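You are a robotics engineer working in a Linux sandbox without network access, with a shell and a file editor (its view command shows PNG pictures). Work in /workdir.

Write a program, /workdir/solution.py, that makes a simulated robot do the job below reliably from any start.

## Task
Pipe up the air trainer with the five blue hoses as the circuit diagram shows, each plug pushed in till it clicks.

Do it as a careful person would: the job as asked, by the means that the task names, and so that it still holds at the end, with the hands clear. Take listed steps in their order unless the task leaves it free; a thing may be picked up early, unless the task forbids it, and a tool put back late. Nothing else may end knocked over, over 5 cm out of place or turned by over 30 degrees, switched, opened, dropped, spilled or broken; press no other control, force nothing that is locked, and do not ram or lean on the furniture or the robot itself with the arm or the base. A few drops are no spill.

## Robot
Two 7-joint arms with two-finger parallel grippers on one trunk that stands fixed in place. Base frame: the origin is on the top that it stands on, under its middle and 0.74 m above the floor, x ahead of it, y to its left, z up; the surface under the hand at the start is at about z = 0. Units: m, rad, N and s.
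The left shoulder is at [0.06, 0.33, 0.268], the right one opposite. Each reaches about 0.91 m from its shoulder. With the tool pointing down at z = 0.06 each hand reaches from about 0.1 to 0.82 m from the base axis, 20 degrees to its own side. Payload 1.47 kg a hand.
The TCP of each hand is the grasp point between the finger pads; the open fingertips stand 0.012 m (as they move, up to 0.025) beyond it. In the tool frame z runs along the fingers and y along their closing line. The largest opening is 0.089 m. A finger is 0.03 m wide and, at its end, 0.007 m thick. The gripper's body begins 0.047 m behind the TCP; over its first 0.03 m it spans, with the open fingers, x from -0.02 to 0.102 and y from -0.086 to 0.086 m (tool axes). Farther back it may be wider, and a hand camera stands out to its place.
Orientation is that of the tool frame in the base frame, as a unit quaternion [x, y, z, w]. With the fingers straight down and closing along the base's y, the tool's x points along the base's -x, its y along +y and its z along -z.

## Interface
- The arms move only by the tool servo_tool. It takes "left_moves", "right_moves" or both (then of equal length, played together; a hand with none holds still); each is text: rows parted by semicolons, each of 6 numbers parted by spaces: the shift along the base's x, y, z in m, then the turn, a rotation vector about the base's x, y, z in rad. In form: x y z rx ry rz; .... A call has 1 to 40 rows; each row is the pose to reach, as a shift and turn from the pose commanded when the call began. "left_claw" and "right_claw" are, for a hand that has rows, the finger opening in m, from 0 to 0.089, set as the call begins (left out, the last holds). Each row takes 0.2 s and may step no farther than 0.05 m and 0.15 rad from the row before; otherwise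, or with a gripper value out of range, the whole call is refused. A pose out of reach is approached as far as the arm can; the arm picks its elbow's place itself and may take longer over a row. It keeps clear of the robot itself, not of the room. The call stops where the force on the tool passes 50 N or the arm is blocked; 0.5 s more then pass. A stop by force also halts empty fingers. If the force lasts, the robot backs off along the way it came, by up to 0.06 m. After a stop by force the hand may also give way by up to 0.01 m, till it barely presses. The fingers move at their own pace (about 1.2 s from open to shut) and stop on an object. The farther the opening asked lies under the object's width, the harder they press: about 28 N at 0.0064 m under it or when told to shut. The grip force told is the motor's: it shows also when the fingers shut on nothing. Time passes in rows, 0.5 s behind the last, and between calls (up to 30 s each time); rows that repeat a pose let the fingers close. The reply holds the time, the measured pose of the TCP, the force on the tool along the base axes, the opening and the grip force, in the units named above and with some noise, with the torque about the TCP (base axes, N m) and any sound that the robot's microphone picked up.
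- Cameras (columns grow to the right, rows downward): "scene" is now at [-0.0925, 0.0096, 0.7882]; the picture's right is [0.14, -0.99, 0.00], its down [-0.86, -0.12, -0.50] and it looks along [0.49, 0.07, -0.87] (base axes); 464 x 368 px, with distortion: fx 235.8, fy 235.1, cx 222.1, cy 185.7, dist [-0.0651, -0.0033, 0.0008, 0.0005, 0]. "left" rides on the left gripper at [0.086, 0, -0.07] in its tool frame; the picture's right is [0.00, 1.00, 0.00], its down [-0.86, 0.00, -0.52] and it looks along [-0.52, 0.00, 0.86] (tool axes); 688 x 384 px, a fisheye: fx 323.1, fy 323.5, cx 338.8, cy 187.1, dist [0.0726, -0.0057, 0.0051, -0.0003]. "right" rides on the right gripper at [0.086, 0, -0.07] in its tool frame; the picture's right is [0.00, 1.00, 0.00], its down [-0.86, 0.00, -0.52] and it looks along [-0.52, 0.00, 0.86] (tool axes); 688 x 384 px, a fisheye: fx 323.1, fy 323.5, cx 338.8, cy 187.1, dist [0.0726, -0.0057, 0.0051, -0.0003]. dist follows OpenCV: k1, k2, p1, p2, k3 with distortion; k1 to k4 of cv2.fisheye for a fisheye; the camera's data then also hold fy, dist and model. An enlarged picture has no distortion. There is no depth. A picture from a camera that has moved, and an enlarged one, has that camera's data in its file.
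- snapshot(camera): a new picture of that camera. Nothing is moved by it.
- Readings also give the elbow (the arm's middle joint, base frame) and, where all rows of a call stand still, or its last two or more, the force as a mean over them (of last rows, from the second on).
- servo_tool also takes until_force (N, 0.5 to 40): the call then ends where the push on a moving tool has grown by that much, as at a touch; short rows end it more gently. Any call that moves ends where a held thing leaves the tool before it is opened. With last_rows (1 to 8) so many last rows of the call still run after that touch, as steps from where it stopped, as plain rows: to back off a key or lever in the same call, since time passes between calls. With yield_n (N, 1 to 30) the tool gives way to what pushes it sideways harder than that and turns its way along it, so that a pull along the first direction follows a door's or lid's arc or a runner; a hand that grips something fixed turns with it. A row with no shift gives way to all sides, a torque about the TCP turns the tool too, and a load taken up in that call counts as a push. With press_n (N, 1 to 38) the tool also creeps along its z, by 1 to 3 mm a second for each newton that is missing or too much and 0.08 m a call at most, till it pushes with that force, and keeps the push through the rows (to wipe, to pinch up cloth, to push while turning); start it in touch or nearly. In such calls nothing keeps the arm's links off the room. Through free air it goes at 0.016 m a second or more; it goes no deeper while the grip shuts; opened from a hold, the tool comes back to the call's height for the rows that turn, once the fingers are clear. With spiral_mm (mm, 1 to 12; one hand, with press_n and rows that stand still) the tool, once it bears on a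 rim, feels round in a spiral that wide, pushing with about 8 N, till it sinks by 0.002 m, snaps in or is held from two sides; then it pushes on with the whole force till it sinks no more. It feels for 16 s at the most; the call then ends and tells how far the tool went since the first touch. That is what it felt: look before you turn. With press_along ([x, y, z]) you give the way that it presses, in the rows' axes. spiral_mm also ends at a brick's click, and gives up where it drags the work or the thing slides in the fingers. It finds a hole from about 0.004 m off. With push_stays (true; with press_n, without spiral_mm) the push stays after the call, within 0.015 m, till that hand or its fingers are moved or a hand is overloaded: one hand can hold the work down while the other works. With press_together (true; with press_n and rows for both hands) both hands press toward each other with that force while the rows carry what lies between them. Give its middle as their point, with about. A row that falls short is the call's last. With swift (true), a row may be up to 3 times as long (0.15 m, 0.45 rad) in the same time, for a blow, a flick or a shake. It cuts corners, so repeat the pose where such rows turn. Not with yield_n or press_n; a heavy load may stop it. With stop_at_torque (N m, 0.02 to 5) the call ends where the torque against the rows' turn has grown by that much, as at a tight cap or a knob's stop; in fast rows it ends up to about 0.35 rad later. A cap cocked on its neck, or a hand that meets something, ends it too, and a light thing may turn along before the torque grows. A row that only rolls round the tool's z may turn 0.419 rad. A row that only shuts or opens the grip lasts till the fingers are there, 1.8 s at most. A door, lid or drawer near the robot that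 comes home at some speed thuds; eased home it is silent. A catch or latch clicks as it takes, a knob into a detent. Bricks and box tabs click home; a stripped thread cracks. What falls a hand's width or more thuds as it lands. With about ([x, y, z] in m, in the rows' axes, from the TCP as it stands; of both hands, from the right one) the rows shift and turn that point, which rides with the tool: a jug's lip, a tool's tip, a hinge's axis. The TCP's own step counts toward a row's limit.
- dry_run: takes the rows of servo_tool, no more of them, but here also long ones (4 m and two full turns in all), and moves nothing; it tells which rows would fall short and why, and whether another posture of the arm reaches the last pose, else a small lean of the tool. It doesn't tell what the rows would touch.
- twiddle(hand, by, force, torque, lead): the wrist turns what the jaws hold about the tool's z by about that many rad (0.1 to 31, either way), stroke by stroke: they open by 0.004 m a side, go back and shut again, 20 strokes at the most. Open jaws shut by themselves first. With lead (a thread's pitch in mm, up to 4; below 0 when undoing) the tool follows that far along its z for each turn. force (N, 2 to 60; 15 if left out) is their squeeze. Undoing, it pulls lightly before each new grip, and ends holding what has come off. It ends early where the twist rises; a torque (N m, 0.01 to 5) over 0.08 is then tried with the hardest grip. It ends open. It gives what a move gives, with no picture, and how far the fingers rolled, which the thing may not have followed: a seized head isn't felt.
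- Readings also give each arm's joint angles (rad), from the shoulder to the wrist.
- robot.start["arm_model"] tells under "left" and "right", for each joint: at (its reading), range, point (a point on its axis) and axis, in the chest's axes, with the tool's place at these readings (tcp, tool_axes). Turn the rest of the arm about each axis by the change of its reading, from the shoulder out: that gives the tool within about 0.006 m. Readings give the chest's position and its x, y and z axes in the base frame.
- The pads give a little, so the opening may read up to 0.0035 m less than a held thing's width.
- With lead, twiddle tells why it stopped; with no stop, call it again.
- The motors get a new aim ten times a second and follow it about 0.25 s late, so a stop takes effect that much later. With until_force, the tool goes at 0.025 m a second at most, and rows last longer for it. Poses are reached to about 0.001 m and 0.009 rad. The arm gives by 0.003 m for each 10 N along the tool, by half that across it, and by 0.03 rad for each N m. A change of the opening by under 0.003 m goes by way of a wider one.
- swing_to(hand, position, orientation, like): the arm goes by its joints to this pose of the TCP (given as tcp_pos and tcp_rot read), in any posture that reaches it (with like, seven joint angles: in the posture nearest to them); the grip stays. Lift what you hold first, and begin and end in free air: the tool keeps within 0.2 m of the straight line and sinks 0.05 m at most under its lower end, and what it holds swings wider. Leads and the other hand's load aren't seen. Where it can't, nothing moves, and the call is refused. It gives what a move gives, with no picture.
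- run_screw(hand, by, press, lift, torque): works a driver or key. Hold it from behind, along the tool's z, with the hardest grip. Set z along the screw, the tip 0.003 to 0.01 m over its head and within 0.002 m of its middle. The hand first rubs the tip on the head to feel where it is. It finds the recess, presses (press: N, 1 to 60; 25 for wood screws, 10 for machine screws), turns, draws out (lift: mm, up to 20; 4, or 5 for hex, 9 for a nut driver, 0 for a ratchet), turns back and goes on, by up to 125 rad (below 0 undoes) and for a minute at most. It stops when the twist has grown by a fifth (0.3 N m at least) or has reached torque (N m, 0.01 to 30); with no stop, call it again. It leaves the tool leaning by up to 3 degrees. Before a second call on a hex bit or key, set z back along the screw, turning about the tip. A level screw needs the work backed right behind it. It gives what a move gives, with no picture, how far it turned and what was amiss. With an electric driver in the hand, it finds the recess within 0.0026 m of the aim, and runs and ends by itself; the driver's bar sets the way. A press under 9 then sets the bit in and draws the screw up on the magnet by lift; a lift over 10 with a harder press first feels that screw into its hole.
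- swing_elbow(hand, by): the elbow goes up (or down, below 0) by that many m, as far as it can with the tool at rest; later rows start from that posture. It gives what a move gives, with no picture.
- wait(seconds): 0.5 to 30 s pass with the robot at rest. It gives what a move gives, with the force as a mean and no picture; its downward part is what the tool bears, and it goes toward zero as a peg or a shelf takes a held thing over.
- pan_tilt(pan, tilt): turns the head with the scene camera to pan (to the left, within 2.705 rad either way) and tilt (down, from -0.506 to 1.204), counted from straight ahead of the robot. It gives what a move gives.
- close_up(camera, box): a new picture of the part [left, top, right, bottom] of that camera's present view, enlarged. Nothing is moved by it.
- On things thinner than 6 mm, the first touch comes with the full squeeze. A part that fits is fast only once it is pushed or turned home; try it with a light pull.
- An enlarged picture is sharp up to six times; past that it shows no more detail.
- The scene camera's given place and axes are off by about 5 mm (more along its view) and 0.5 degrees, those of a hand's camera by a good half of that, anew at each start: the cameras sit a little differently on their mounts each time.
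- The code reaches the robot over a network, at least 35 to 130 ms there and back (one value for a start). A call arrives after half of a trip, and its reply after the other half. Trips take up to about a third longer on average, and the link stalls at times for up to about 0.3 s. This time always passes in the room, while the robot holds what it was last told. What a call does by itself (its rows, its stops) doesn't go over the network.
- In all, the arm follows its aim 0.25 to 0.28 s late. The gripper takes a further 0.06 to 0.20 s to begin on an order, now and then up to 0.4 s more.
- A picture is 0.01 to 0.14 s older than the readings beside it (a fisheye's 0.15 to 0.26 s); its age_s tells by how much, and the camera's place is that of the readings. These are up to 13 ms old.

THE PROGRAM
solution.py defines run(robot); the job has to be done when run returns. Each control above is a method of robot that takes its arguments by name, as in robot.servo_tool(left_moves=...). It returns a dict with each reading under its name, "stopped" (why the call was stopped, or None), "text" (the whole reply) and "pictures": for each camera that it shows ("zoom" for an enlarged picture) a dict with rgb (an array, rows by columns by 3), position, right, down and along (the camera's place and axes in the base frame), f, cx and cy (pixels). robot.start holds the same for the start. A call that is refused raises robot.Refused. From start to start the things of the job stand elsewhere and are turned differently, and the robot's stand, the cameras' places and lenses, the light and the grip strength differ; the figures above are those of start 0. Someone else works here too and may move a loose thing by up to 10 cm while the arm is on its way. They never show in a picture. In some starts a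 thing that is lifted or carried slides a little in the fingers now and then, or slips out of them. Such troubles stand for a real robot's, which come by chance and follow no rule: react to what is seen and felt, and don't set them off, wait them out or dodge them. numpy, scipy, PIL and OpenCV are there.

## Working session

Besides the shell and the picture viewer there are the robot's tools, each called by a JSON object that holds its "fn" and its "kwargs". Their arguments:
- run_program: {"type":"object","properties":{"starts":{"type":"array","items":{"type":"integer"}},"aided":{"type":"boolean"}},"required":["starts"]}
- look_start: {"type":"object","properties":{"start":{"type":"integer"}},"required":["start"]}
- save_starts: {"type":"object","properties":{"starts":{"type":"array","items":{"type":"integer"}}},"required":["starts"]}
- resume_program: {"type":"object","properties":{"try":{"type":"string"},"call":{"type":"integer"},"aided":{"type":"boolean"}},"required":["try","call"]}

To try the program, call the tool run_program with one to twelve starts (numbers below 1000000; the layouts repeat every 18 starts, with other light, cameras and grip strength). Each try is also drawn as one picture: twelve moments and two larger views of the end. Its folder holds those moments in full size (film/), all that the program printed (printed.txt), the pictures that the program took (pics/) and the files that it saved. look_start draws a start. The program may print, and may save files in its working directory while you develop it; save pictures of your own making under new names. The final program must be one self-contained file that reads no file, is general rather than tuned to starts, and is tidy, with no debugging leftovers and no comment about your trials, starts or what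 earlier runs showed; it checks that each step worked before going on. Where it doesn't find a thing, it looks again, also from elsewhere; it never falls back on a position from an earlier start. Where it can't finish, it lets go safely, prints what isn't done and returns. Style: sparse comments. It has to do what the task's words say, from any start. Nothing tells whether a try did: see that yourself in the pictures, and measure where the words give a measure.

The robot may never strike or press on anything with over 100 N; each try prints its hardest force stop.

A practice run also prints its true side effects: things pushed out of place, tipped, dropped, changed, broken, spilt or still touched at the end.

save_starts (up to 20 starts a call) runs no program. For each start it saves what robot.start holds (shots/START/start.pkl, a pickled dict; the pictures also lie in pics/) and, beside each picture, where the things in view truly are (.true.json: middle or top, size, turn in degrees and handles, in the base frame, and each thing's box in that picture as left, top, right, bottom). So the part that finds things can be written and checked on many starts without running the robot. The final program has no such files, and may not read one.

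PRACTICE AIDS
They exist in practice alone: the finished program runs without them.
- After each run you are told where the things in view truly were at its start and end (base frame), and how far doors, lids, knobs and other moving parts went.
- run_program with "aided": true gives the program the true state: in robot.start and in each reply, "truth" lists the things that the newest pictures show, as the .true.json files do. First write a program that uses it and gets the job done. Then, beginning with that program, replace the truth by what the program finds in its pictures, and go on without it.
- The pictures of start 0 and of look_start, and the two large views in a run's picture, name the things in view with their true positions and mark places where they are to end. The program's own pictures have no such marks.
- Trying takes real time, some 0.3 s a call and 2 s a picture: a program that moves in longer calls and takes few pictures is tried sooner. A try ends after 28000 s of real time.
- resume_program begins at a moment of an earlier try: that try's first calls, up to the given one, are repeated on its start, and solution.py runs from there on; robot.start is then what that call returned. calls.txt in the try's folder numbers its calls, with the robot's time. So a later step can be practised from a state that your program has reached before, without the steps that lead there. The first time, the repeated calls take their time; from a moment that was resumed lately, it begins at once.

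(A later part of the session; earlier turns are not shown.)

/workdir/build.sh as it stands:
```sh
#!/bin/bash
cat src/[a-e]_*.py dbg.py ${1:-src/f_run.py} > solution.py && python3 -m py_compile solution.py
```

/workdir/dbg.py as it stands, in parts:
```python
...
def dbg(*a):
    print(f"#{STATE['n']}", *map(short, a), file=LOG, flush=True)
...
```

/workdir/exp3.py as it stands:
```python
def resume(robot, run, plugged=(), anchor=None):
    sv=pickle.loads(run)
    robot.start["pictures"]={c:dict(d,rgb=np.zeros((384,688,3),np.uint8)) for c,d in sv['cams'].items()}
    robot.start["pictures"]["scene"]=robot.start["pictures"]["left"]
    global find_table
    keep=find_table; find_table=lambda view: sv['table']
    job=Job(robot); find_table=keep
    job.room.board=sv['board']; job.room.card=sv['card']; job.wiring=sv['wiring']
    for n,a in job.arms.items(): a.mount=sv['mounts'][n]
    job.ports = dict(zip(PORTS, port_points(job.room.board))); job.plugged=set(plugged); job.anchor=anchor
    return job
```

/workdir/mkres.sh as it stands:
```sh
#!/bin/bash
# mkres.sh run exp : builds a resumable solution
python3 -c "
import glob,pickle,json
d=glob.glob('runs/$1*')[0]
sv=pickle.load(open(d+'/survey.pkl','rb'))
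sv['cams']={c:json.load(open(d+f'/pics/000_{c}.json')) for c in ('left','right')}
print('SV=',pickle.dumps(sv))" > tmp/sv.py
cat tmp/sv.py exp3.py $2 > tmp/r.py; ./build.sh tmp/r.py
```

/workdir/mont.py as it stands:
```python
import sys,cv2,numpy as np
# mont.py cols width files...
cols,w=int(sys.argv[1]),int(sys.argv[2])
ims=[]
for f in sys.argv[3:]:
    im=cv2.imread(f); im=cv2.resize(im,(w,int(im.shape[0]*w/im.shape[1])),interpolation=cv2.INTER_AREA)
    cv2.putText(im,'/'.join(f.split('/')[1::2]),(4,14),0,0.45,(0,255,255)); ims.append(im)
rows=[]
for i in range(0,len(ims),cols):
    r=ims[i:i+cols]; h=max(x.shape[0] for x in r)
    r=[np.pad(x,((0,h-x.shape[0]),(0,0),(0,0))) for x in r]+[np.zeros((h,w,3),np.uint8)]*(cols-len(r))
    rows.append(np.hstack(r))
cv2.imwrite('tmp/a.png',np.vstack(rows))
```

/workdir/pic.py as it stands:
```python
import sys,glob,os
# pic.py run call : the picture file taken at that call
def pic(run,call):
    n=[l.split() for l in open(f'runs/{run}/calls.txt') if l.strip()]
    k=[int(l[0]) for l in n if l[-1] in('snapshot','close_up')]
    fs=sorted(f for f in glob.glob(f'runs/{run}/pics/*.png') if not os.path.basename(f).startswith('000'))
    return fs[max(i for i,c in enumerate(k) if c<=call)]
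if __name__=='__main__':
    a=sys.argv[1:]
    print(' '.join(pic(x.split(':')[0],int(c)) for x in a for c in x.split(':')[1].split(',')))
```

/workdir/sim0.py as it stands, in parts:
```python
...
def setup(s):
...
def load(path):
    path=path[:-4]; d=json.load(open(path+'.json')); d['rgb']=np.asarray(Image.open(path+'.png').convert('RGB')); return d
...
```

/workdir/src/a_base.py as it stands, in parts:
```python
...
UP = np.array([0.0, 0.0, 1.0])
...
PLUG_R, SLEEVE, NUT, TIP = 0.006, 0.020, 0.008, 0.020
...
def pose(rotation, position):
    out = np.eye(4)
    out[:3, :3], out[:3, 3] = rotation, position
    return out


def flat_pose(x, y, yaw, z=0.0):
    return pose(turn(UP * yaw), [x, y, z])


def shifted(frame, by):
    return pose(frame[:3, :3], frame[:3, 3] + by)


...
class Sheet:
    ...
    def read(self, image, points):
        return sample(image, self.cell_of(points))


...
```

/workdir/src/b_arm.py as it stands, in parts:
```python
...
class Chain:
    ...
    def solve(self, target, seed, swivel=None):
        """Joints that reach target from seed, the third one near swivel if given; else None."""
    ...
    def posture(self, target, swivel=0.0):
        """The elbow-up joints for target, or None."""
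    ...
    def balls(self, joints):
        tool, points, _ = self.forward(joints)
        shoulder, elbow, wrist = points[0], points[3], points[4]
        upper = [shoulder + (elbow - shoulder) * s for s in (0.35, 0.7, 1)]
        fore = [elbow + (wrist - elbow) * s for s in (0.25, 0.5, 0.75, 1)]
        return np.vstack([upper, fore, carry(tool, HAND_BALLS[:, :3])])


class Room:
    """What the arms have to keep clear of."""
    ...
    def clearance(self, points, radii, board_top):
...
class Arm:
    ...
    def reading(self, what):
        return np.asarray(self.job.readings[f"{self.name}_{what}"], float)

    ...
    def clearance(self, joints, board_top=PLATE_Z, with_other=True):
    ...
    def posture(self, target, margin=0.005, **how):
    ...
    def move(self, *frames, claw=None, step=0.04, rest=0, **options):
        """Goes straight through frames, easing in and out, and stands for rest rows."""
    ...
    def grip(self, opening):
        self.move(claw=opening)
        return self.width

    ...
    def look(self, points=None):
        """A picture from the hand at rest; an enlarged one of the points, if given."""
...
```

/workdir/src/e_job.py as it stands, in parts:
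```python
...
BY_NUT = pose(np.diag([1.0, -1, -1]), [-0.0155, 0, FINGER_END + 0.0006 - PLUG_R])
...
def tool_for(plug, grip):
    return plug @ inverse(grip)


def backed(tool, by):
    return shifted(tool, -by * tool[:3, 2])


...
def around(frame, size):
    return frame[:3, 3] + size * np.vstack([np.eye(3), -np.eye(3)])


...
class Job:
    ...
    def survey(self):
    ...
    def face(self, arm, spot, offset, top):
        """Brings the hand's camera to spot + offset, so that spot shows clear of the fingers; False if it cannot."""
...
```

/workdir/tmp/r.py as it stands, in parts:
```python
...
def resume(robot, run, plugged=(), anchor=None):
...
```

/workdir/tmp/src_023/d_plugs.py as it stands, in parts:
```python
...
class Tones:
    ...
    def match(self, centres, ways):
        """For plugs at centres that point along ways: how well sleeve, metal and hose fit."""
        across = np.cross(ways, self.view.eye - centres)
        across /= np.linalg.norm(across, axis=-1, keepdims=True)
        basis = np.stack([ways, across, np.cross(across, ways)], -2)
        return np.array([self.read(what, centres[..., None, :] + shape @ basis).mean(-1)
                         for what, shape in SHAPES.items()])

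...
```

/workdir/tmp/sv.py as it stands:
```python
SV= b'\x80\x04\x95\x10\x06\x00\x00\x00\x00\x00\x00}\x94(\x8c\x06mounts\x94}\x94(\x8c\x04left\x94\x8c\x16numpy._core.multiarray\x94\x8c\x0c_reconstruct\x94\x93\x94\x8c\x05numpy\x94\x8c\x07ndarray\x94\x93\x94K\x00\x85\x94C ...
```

View /workdir/runs/024_start17/film.png

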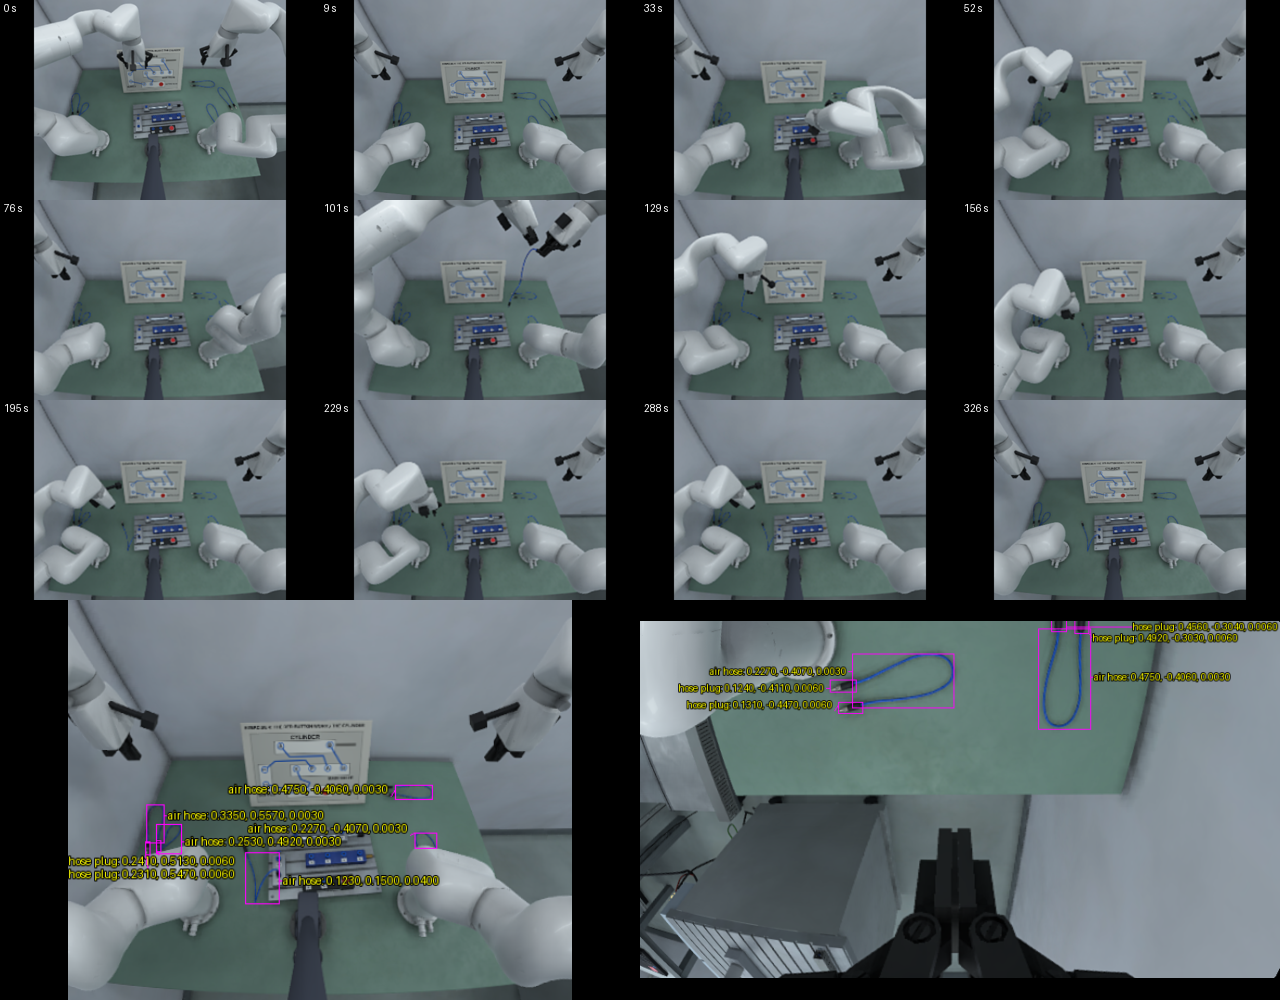

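```bash
cd /workdir && grep -h refused runs/0[12]*/log.txt | cut -d' ' -f2- | sort | uniq -c; grep -l refused runs/0[12]*/log.txt | xargs; grep -h "blocked" runs/0[012]*/log.txt | grep -v TROU | cut -c1-110 | grep -v "^#[0-9]* *servo_tool [0-9.]* stopped in row 1 (left hand): the arm was blocked (fore"
cat > exp4.py <<'E'
def show(arm,what,pred=None):
    b=arm.chain.balls(arm.joints)
    dbg(what,arm.pose[:3,3],arm.joints,"elbow",arm.reading("elbow"),b[2],"clear",arm.clearance(arm.joints),"pred",pred)
def run(robot):
    job=resume(robot,SV); arm=job.arms['left']
    show(arm,'start')
    for k in range(6):
        t=shifted(arm.pose,-UP*0.015); p=arm.chain.solve(t,arm.joints)
        r=arm.move(t,rest=1); show(arm,'down',p)
        if r['stopped']: break
    for k in range(3):
        arm.move(rest=5); show(arm,'rest')
    dbg(robot.dry_run(left_moves="0 0 -0.05 0 0 0; 0 -0.1 -0.1 0 0 0")["text"].replace("\n"," | "))
    print(robot.dry_run(left_moves="0 0 -0.05 0 0 0; 0 -0.1 -0.1 0 0 0"))
E
./mkres.sh 024_start4 exp4.py
```

```text
     10 refused swing_to it found no way there; nothing moved
runs/019_start12/log.txt runs/024_start17/log.txt runs/024_start8/log.txt
#140     servo_tool 270.3 stopped in row 8 (left hand): the arm was blocked; the commanded pose  ()
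#280     servo_tool 583.3 stopped in row 11 (left hand): the arm was blocked (forearm on somethi ()
```

{"fn": "resume_program", "kwargs": {"try": "024_start4", "call": 139}}

```text
start 4: the program ran to its end; ended at 279 s after 11 calls; force stops 0; side effects: ac hose a is still touched; picture: runs/025_start4/film.png
truly, at the start (base frame, m): air hose middle [0.408, 0.445, 0.003]; hose plug middle [0.308, 0.419, 0.006], turned -83.0 degrees; hose plug middle [0.304, 0.456, 0.006], turned -86.0 degrees; air hose middle [0.366, 0.394, 0.004]; hose plug middle [0.274, 0.344, 0.006], turned 109.0 degrees; hose plug middle [0.263, 0.378, 0.006], turned -69.0 degrees; air hose middle [0.234, -0.582, 0.004]; hose plug middle [0.14, -0.611, 0.006], turned 112.0 degrees; hose plug middle [0.127, -0.578, 0.006], turned -68.0 degrees; air hose middle [0.314, -0.533, 0.003]; hose plug middle [0.226, -0.59, 0.006], turned 114.0 degrees; hose plug middle [0.212, -0.557, 0.006], turned -67.0 degrees; air hose middle [0.491, -0.488, 0.003]; hose plug middle [0.5, -0.384, 0.006], turned -15.0 degrees; hose plug middle [0.535, -0.393, 0.006], turned 165.0 degrees; circuit diagram middle [0.551, -0.126, 0.133], turned -95.0 degrees
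truly, at the end (base frame, m): air hose middle [0.408, 0.445, 0.003]; hose plug middle [0.308, 0.419, 0.006], turned -83.0 degrees; hose plug middle [0.304, 0.456, 0.006], turned -86.0 degrees; air hose middle [0.366, 0.394, 0.004]; hose plug middle [0.274, 0.344, 0.006], turned 109.0 degrees; hose plug middle [0.263, 0.378, 0.006], turned -69.0 degrees; air hose middle [0.239, 0.013, 0.084]; air hose middle [0.341, 0.241, 0.312]; hose plug middle [0.33, 0.252, 0.126], turned -97.0 degrees; air hose middle [0.491, -0.488, 0.003]; hose plug middle [0.5, -0.384, 0.006], turned -15.0 degrees; hose plug middle [0.535, -0.393, 0.006], turned 165.0 degrees; red air button middle [0.211, -0.155, 0.052], slid to -0.0 (shut 0.0, open 0.003)
truly, parts that move: red air button slides from 0 (shut) to 3 (open) mm: -0 at the start, -0 to -0 on the way, -0 at the end
{'stopped': None, 'text': 'every row is in reach', 'every row is in reach': '', 'pictures': {}}
```

```bash
cd /workdir && cut -c1-330 runs/025_start4/log.txt | sed -E 's/(\.[0-9]{3})[0-9]/\1/g'; grep -A3 refused runs/024_start8/log.txt runs/019_start12/log.txt | cut -c1-200; python3 -c "
import pickle,numpy as np
s=pickle.load(open('shots/4/start.pkl','rb')); m=s['arm_model']['left']
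for k in m: print(k, np.round(m[k],3).tolist())"
```

```text
#0 start [0.325 0.205 0.530] [0.723 -0.286 0.009 1.443 -0.349 2.142 -1.18] elbow [0.032 0.350 0.561] [0.035 0.350 0.563] clear 0.052 pred None
#1 down [0.325 0.205 0.516] [0.723 -0.319 0.007 1.522 -0.342 2.096 -1.164] elbow [0.027 0.358 0.562] [0.028 0.357 0.562] clear 0.045 pred [0.724 -0.317 0.004 1.520 -0.340 2.098 -1.164]
#2 down [0.325 0.206 0.500] [0.721 -0.346 0.003 1.595 -0.335 2.056 -1.152] elbow [0.023 0.361 0.559] [0.022 0.362 0.561] clear 0.040 pred [0.724 -0.348 0.002 1.595 -0.335 2.052 -1.150]
#3 down [0.324 0.204 0.486] [0.723 -0.372 0.003 1.665 -0.328 2.014 -1.136] elbow [0.018 0.368 0.561] [0.016 0.367 0.559] clear 0.035 pred [0.723 -0.373 -0.000 1.666 -0.330 2.012 -1.139]
#4 down [0.324 0.205 0.471] [0.723 -0.398 0.002 1.731 -0.323 1.974 -1.122] elbow [0.011 0.375 0.559] [0.010 0.372 0.558] clear 0.030 pred [0.724 -0.395 0.000 1.730 -0.324 1.974 -1.123]
#5 down [0.324 0.205 0.455] [0.723 -0.419 -0.002 1.796 -0.319 1.932 -1.112] elbow [0.006 0.376 0.557] [0.006 0.377 0.556] clear 0.025 pred [0.724 -0.418 -0.002 1.794 -0.320 1.934 -1.112]
#6 down [0.325 0.204 0.440] [0.723 -0.436 -0.003 1.857 -0.316 1.892 -1.1] elbow [0.003 0.382 0.556] [0.002 0.380 0.555] clear 0.022 pred [0.724 -0.438 -0.004 1.856 -0.317 1.892 -1.099]
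#7 rest [0.325 0.204 0.440] [0.723 -0.436 -0.003 1.855 -0.316 1.892 -1.1] elbow [0.003 0.382 0.556] [0.002 0.380 0.555] clear 0.022 pred None
#8 rest [0.325 0.204 0.440] [0.723 -0.436 -0.003 1.855 -0.316 1.892 -1.1] elbow [0.003 0.382 0.556] [0.002 0.380 0.555] clear 0.022 pred None
#9 rest [0.325 0.204 0.440] [0.723 -0.436 -0.003 1.855 -0.316 1.892 -1.1] elbow [0.003 0.382 0.556] [0.002 0.380 0.555] clear 0.022 pred None
#9 every row is in reach
runs/024_start8/log.txt:#112 refused swing_to it found no way there; nothing moved
runs/024_start8/log.txt-#118     servo_tool 223. stopped in row 9 (right hand): the force on the tool changed by as muc (heard: snap)
runs/024_start8/log.txt-#118 pushed button valve P [0.0004 0.0003 0.0085]
runs/024_start8/log.txt-#119     servo_tool 224.6 stopped in row 5 (right hand): the force on the tool changed by as muc ()
--
runs/019_start12/log.txt:#243 refused swing_to it found no way there; nothing moved
runs/019_start12/log.txt-#252 held hover [0. -0. -0.] -0. 0 true rel. fit: ([0.2475 -0.1489 -0.6672], 0, 0.4051)
runs/019_start12/log.txt-#253     servo_tool 480.1 stopped in row 8 (left hand): the force on the tool changed by as much (heard: snap)
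runs/019_start12/log.txt-#253 pushed supply P1 [-0.0005 -0.001 0.0092]
at [0.355, 0.286, 0.349, 1.613, -0.101, 1.26, -2.42]
range [[-3.054, 3.054], [-2.025, 2.059], [-3.054, 3.054], [-0.052, 3.159], [-3.054, 3.054], [-1.658, 3.107], [-3.054, 3.054]]
point [[0.06, 0.33, 0.0], [0.06, 0.33, 0.0], [0.138, 0.301, 0.281], [0.176, 0.268, 0.267], [0.443, 0.043, 0.236], [0.443, 0.043, 0.236], [0.5, -0.007, 0.139]]
axis [[0.0, 0.0, -1.0], [0.348, 0.938, 0.0], [-0.264, 0.098, -0.959], [0.634, 0.767, -0.096], [-0.715, 0.629, 0.305], [0.661, 0.751, -0.0], [-0.0, 0.0, 1.0]]Traceback (most recent call last):
  File "<string>", line 4, in <module>
    for k in m: print(k, np.round(m[k],3).tolist())
                         ~~~~~~~~^^^^^^^^
    return _wrapfunc(a, 'round', decimals=decimals, out=out)
    return _wrapit(obj, method, *args, **kwds)
    result = getattr(arr, method)(*args, **kwds)
numpy._core._exceptions._UFuncOutputCastingError: Cannot cast ufunc 'multiply' output from dtype('float64') to dtype('bool') with casting rule 'same_kind'
```

```bash
cd /workdir && cat > t11.py <<'E'
exec(open('sim0.py').read())
rows=[]
for d in sorted(glob.glob('runs/024*')+glob.glob('runs/019*')):
    s=int(d.split('start')[1]); job,th=setup(s); sv=pickle.load(open(d+'/survey.pkl','rb')); job.room=Room(sv['table']); job.room.board=sv['board']; job.room.card=sv['card']
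    for l in open(d+'/log.txt'):
        m=re.match(r'#(\d+) pick (\w+) \S+ \S+ \(\(\[(\S+) (\S+)\], (\S+),',l)
        if m:
            arm=job.arms[m[2]]; t=tool_for(flat_pose(float(m[3]),float(m[4]),np.radians(float(m[5])),PLUG_R),BY_NUT)
            q=arm.chain.posture(backed(t,0.08)); rows.append((np.linalg.norm((t[:3,3]-arm.chain.shoulder)[:2]),d,m[1],q))
for r in sorted(rows,key=lambda r:r[0])[:8]: print(round(r[0],3),r[1],r[2],r[3].round(2))
job,th=setup(17); arm=job.arms['left']
for a in (24,60):
    t=tool_for(flat_pose(0.243,0.213,np.radians(a),PLUG_R),BY_NUT); print(np.linalg.norm((t[:3,3]-arm.chain.shoulder)[:2]),arm.chain.posture(backed(t,0.08)).round(2))
E
python3 t11.py
cat > exp4.py <<'E'
def run(robot):
    job=resume(robot,SV); arm=job.arms['right']; o=job.arms['left']
    dbg(arm.pose[:3,3],arm.pose[:3,:3].T,arm.width, job.ports['button valve A'])
    p=job.ports['button valve A']+UP*0.05
    job.face(o,p,np.array([-0.02,0.2,0.1]),-1.57)
    def pics():
        o.look(around(pose(np.eye(3),p+UP*0.02),0.07)); arm.look()
    pics()
    arm.grip(0.024); pics()
    for k in range(4):
        r=arm.move(shifted(arm.pose,UP*0.012),until_force=6,rest=2); dbg(arm.pose[:3,3],arm.reading('ft_force')); pics()
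        if r['stopped']: break
E
./mkres.sh 024_start3 exp4.py
```

```text
0.233 runs/024_start9 333 [-0.9  -0.7   0.    3.01  0.    0.83  2.12]
0.233 runs/024_start13 41 [-0.58 -0.7   0.    3.01 -0.    0.83  2.6 ]
0.237 runs/024_start4 310 [-0.35 -0.67  0.    3.    0.    0.82  2.75]
0.24 runs/024_start0 192 [-0.37 -0.66 -0.    2.99 -0.    0.81  1.68]
0.242 runs/024_start2 318 [-0.84 -0.65 -0.    2.98  0.    0.81  1.82]
0.244 runs/024_start8 291 [-0.15 -0.64 -0.    2.98 -0.    0.8   1.45]
0.244 runs/024_start4 302 [ 0.29 -0.64 -0.    2.98  0.    0.8  -2.24]
0.245 runs/024_start12 295 [-0.55 -0.63 -0.    2.98 -0.    0.8   2.19]
0.2259483322266011 [ 0.51 -0.74 -0.    3.03 -0.    0.85  0.93]
0.21689774014366195 [ 0.5  -0.79 -0.    3.06 -0.    0.88  1.54]
```

{"fn": "resume_program", "kwargs": {"try": "024_start3", "call": 220}}

```text
start 3: the program ran to its end; ended at 462 s after 30 calls; force stops 0; side effects: none; picture: runs/026_start3/film.png
truly, at the start (base frame, m): air hose middle [0.277, 0.558, 0.003]; hose plug middle [0.173, 0.568, 0.006], turned 75.0 degrees; hose plug middle [0.183, 0.603, 0.006], turned -106.0 degrees; air hose middle [0.383, 0.511, 0.004]; hose plug middle [0.279, 0.511, 0.006], turned 80.0 degrees; hose plug middle [0.285, 0.547, 0.006], turned 63.0 degrees; air hose middle [0.262, -0.314, 0.003]; hose plug middle [0.177, -0.374, 0.006], turned 116.0 degrees; hose plug middle [0.162, -0.342, 0.006], turned -64.0 degrees; air hose middle [0.366, -0.457, 0.003]; hose plug middle [0.262, -0.451, 0.006], turned 77.0 degrees; hose plug middle [0.27, -0.416, 0.006], turned -103.0 degrees; air hose middle [0.565, -0.358, 0.003]; hose plug middle [0.533, -0.259, 0.006], turned 8.0 degrees; hose plug middle [0.569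, -0.254, 0.006], turned -172.0 degrees; air trainer middle [0.302, -0.006, 0.029], turned -88.0 degrees
truly, at the end (base frame, m): air hose middle [0.277, 0.558, 0.003]; hose plug middle [0.173, 0.568, 0.006], turned 75.0 degrees; hose plug middle [0.183, 0.603, 0.006], turned -106.0 degrees; air hose middle [0.383, 0.511, 0.004]; hose plug middle [0.279, 0.511, 0.006], turned 80.0 degrees; hose plug middle [0.285, 0.547, 0.006], turned 63.0 degrees; air hose middle [0.262, -0.314, 0.003]; hose plug middle [0.177, -0.374, 0.006], turned 116.0 degrees; hose plug middle [0.162, -0.342, 0.006], turned -64.0 degrees; air hose middle [0.47, -0.322, 0.004]; hose plug middle [0.537, -0.411, 0.006], turned -166.0 degrees; hose plug middle [0.43, -0.434, 0.006], turned 0.0 degrees; air hose middle [0.245, 0.057, 0.072]; hose plug middle [0.246, 0.127, 0.066], turned 51.0 degrees; hose plug middle [0.224, 0.041, 0.066], turned 153.0 degrees; red air button middle [0.224, -0.069, 0.052], slid to -0.0 (shut 0.0, open 0.003)
truly, parts that move: red air button slides from 0 (shut) to 3 (open) mm: -0 at the start, -0 to -0 on the way, -0 at the end
```

```bash
cd /workdir && cut -c1-200 runs/026_start3/log.txt; python3 mont.py 4 400 $(ls runs/026_start3/pics/*.png | grep -v /000 | grep zoom) $(ls runs/026_start3/pics/*.png | grep -v /000 | grep right | sed -n '1p;6p')
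```

```text
#0 [0.2305 -0.0052 0.0854] [[0.9378 0.0396 -0.3448] [0.0431 -0.9991 0.0025] [-0.3444 -0.0172 -0.9387]] 0. [0.2264 -0.0041 0.058]
#11 [0.23 -0.0057 0.0945] [0.2 0.1 0.]
#16 [0.2297 -0.0069 0.1065] [0.1 -0.5 0.2]
#21 [0.2296 -0.0065 0.1185] [0.2 0.9 -0.1]
#26 [0.2294 -0.0067 0.1305] [-0.8 -0.4 -0.5]
```

View /workdir/tmp/a.png

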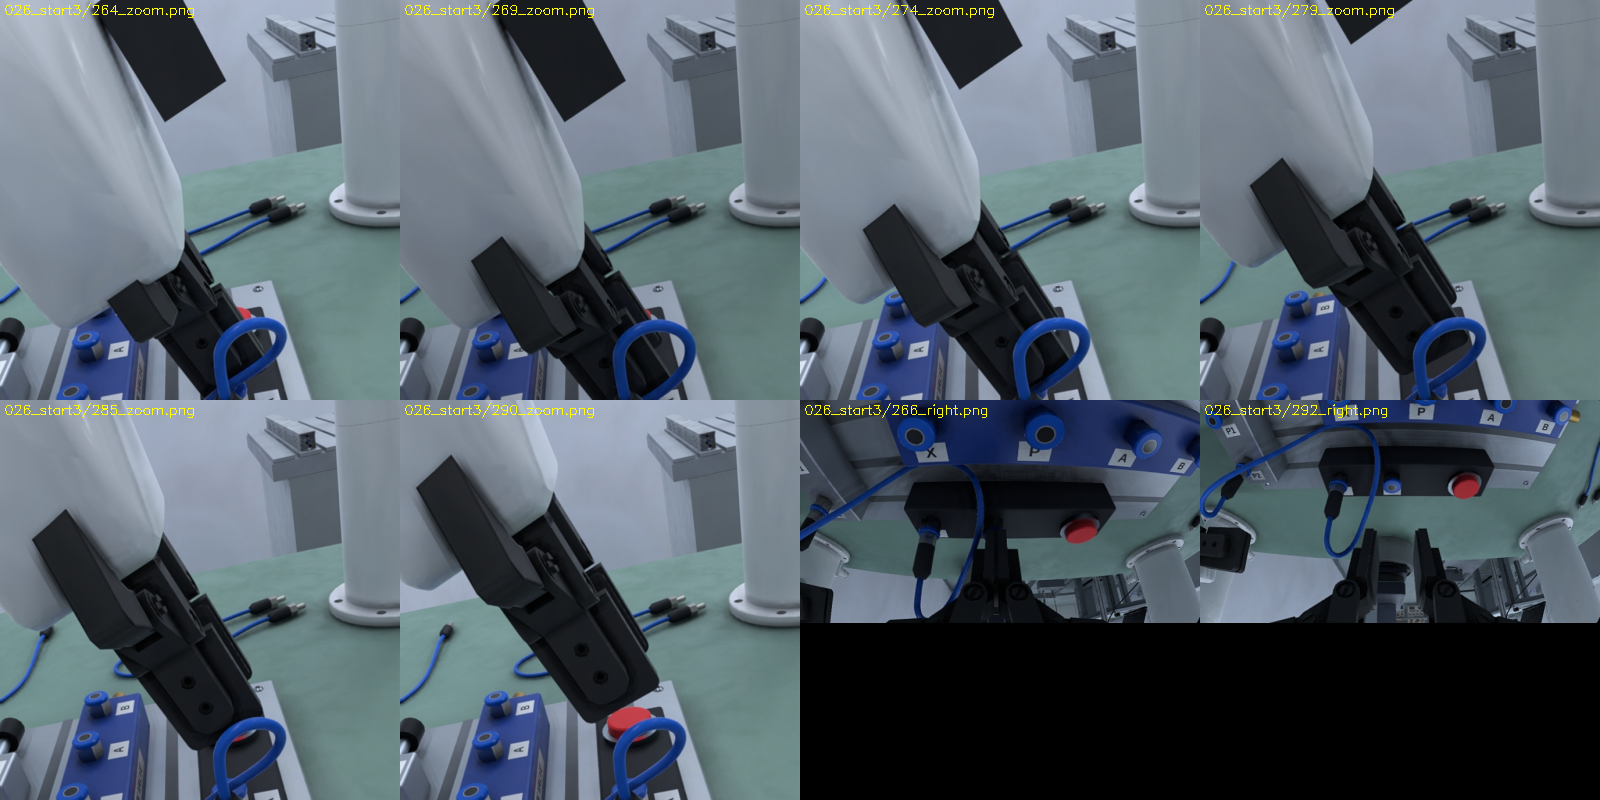

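```bash
cd /workdir && grep -E "^#(15[89]|16[0-3]|20[5-9]|21[0-2]) " runs/024_start4/log.txt | cut -c1-220; for s in 10 13; do echo; grep -B4 -A8 "left the tool" runs/024_start$s/log.txt | grep -v scan | cut -c1-190; done; echo; grep -h "held before" runs/024*/log.txt | awk '{p=$7; if (p>3||p<-3) print}' | cut -c1-170; grep -h taken runs/024*/log.txt | awk '{print $3}' | sort | uniq -c | xargs; for f in runs/024*/log.txt; do echo $f $(grep -c pinch $f) $(grep -c "^#[0-9]* pick .* ()$" $f) $(grep -c "sank" $f); done
```

```text
#158 scan right 150 (([0.5363 -0.396], 73, 70, 0), ([0.5014 -0.3867], 74, 70, 0))
#158 pinch right [0.4735 -0.5599 0.0248] [0. 0. -1.] 0. 0.1916
#163 picked 0.0013 0.0029 [0.6444 0.5416 -2.2]
#163 TROUBLE the right fingers missed the hose
#209 held before [1.6058 0. 0.569] -3.5153 1.6786 true rel. fit: ([0.1843 -0.2409 -0.3272], 64, 63.8465)
#212 taken 0.0219 [-0.4068 0.2589 2.2864]
#212 TROUBLE the second hand missed the plug

#403 insert main valve B True [-0.0008 0.0011 0.0072] [2.6 1.9 -0.8]
#409 loose end 1 0.221 -0.6199
#413 pick right [0.4719 -0.2379] (([0.4721 -0.2395], -88.1059, False))
#416 picked 0.0118 0.0003 [0.0323 -0.0824 -0.2]
#417     servo_tool 790.8 stopped in row 7 (right hand): the held thing left the tool; the comma ()
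#417 TROUBLE the right hand ended 0.011 m and 0.01 rad short (stopped in row 7 (right hand): the held thing left the tool; the commanded pose is now the measured o
#425 loose end 1 0.2169 -0.6989
#429 pick right [0.4658 -0.2372] (([0.4656 -0.2369], -90.9459, False))
#432 picked 0.0119 0.0016 [0.2039 -1.0362 -1.1]
#440 held before [1.011 0. -1.6496] 0.4268 1.6605 true rel. fit: ([0.1427 0.5148 -0.3353], 60, 59.6032)
#443 taken 0.0117 [1.0465 -0.1312 -0.4116]
#451     servo_tool 848.7 stopped in row 9 (left hand): the force on the tool changed by as much ()
#451 pushed cylinder B [0.0008 0.0004 0.0099]
#452     servo_tool 851.3 stopped in row 4 (left hand): it sank and bears again, or is held from (heard: snap)

#150 insert main valve X True [-0. 0.0015 0.0078] [-0.8 -0.7 -0.2]
#156 loose end 1 0.2523 -0.3239
#160 pick left [0.3185 0.3748] (([0.3178 0.3743], 71.945, False))
#163 picked 0.0103 0.0012 [-0.553 -0.5371 -0.1]
#164     servo_tool 320.4 stopped in row 7 (left hand): the held thing left the tool; the comman ()
#164 TROUBLE the left hand ended 0.005 m and 0.01 rad short (stopped in row 7 (left hand): the held thing left the tool; the commanded pose is now the measured one
#172 loose end 1 0.2468 -0.4424
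#176 pick left [0.3176 0.3692] (([0.3168 0.3678], 67.8504, False))
#179 picked 0.0105 0.0023 [2.1084 0.5024 -0.1]
#187 held before [-0.9685 0. 1.116] 4.6244 1.8474 true rel. fit: ([-0.0945 -0.2103 -0.5843], 56, 55.4546)
#190 taken 0.0104 [0.3765 -0.0546 -0.909]
#200     servo_tool 383.4 None (heard: snap)
#200 pushed button valve A [0.0007 0.0002 0.0086]
#201     servo_tool 385. stopped in row 5 (right hand): the force on the tool changed by as muc ()

#203 held before [-0.6403 -0. -0.2735] 4.5159 1.8731 true rel. fit: ([-0.0578 -0.2862 -0.2556], 56, 55.7587)
#165 held before [-0.6564 -0. -0.4738] 3.3055 1.8541 true rel. fit: ([-0.5153 -0.2596 0.1327], 57, 56.7445)
#187 held before [-0.9685 0. 1.116] 4.6244 1.8474 true rel. fit: ([-0.0945 -0.2103 -0.5843], 56, 55.4546)
#248 held before [-1.2967 0. -0.3846] -5.4007 1.7771 true rel. fit: ([0.7535 0.5851 0.0106], 66, 65.6937)
#286 held before [0.7019 0. -1.2271] 11.655 1.4073 true rel. fit: ([1.6164 -0.33 2.3092], 52, 48.76)
#167 held before [1.1019 0. 0.149] 7.2477 1.6883 true rel. fit: ([-0.6441 -0.1094 0.2242], 54, 53.1512)
#340 held before [0.7282 0. -0.7473] 4.1519 1.6296 true rel. fit: ([-0.3993 0.1853 0.0449], 57, 56.2452)
#91 held before [0.4615 0. -0.3846] 3.7324 1.9036 true rel. fit: ([-0.1718 -0.2208 -0.1445], 57, 56.3172)
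#367 held before [0.6403 -0. -1.0806] 3.5153 1.7551 true rel. fit: ([-0.1013 -0.1413 0.5616], 57, 56.6798)
#207 held before [1.2967 0. 0.1111] 10.4447 1.6766 true rel. fit: ([0.0207 -0.1347 0.402], 50, 49.6858)
#521 held before [1.011 -0. -0.5311] 3.197 1.5006 true rel. fit: ([0.4246 0.3913 -0.2774], 57, 57.0069)
#89 held before [0.8776 0. -0.6935] 4.9355 1.6083 true rel. fit: ([-0.5991 -0.6031 -0.106], 56, 55.3777)
#209 held before [1.6058 0. 0.569] -3.5153 1.6786 true rel. fit: ([0.1843 -0.2409 -0.3272], 64, 63.8465)
#270 held before [1.7128 -0. 0.3467] 9.133 1.5603 true rel. fit: ([-0.1224 -0.3493 -0.6257], 52, 50.9869)
#91 held before [0.4615 0. -0.5336] 3.414 1.7684 true rel. fit: ([0.3683 -0.2509 0.7986], 57, 56.7924)
#190 held before [0.7737 -0. -0.6581] 3.872 1.7219 true rel. fit: ([0.3953 -0.3436 -0.1484], 56, 56.408)
#301 held before [0.504 0. -0.3114] 5.0824 1.742 true rel. fit: ([-0.4393 -0.1822 0.1523], 55, 55.0775)
2 0.01 1 0.0101 6 0.0102 15 0.0103 12 0.0104 10 0.0105 6 0.0106 1 0.0107 1 0.0108 3 0.0109 1 0.011 1 0.0114 1 0.0116 2 0.0117 6 0.0118 15 0.0119 10 0.012 4 0.0121 4 0.0122 1 0.0123 1 0.0125 1 0.0219
runs/024_start0/log.txt 3 0 2
runs/024_start10/log.txt 1 0 2
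runs/024_start12/log.txt 1 0 0
runs/024_start13/log.txt 2 0 4
runs/024_start16/log.txt 2 0 1
runs/024_start17/log.txt 0 0 0
runs/024_start2/log.txt 2 0 3
runs/024_start3/log.txt 5 0 1
runs/024_start4/log.txt 4 0 2
runs/024_start7/log.txt 4 0 0
runs/024_start8/log.txt 5 0 1
runs/024_start9/log.txt 3 0 0
```

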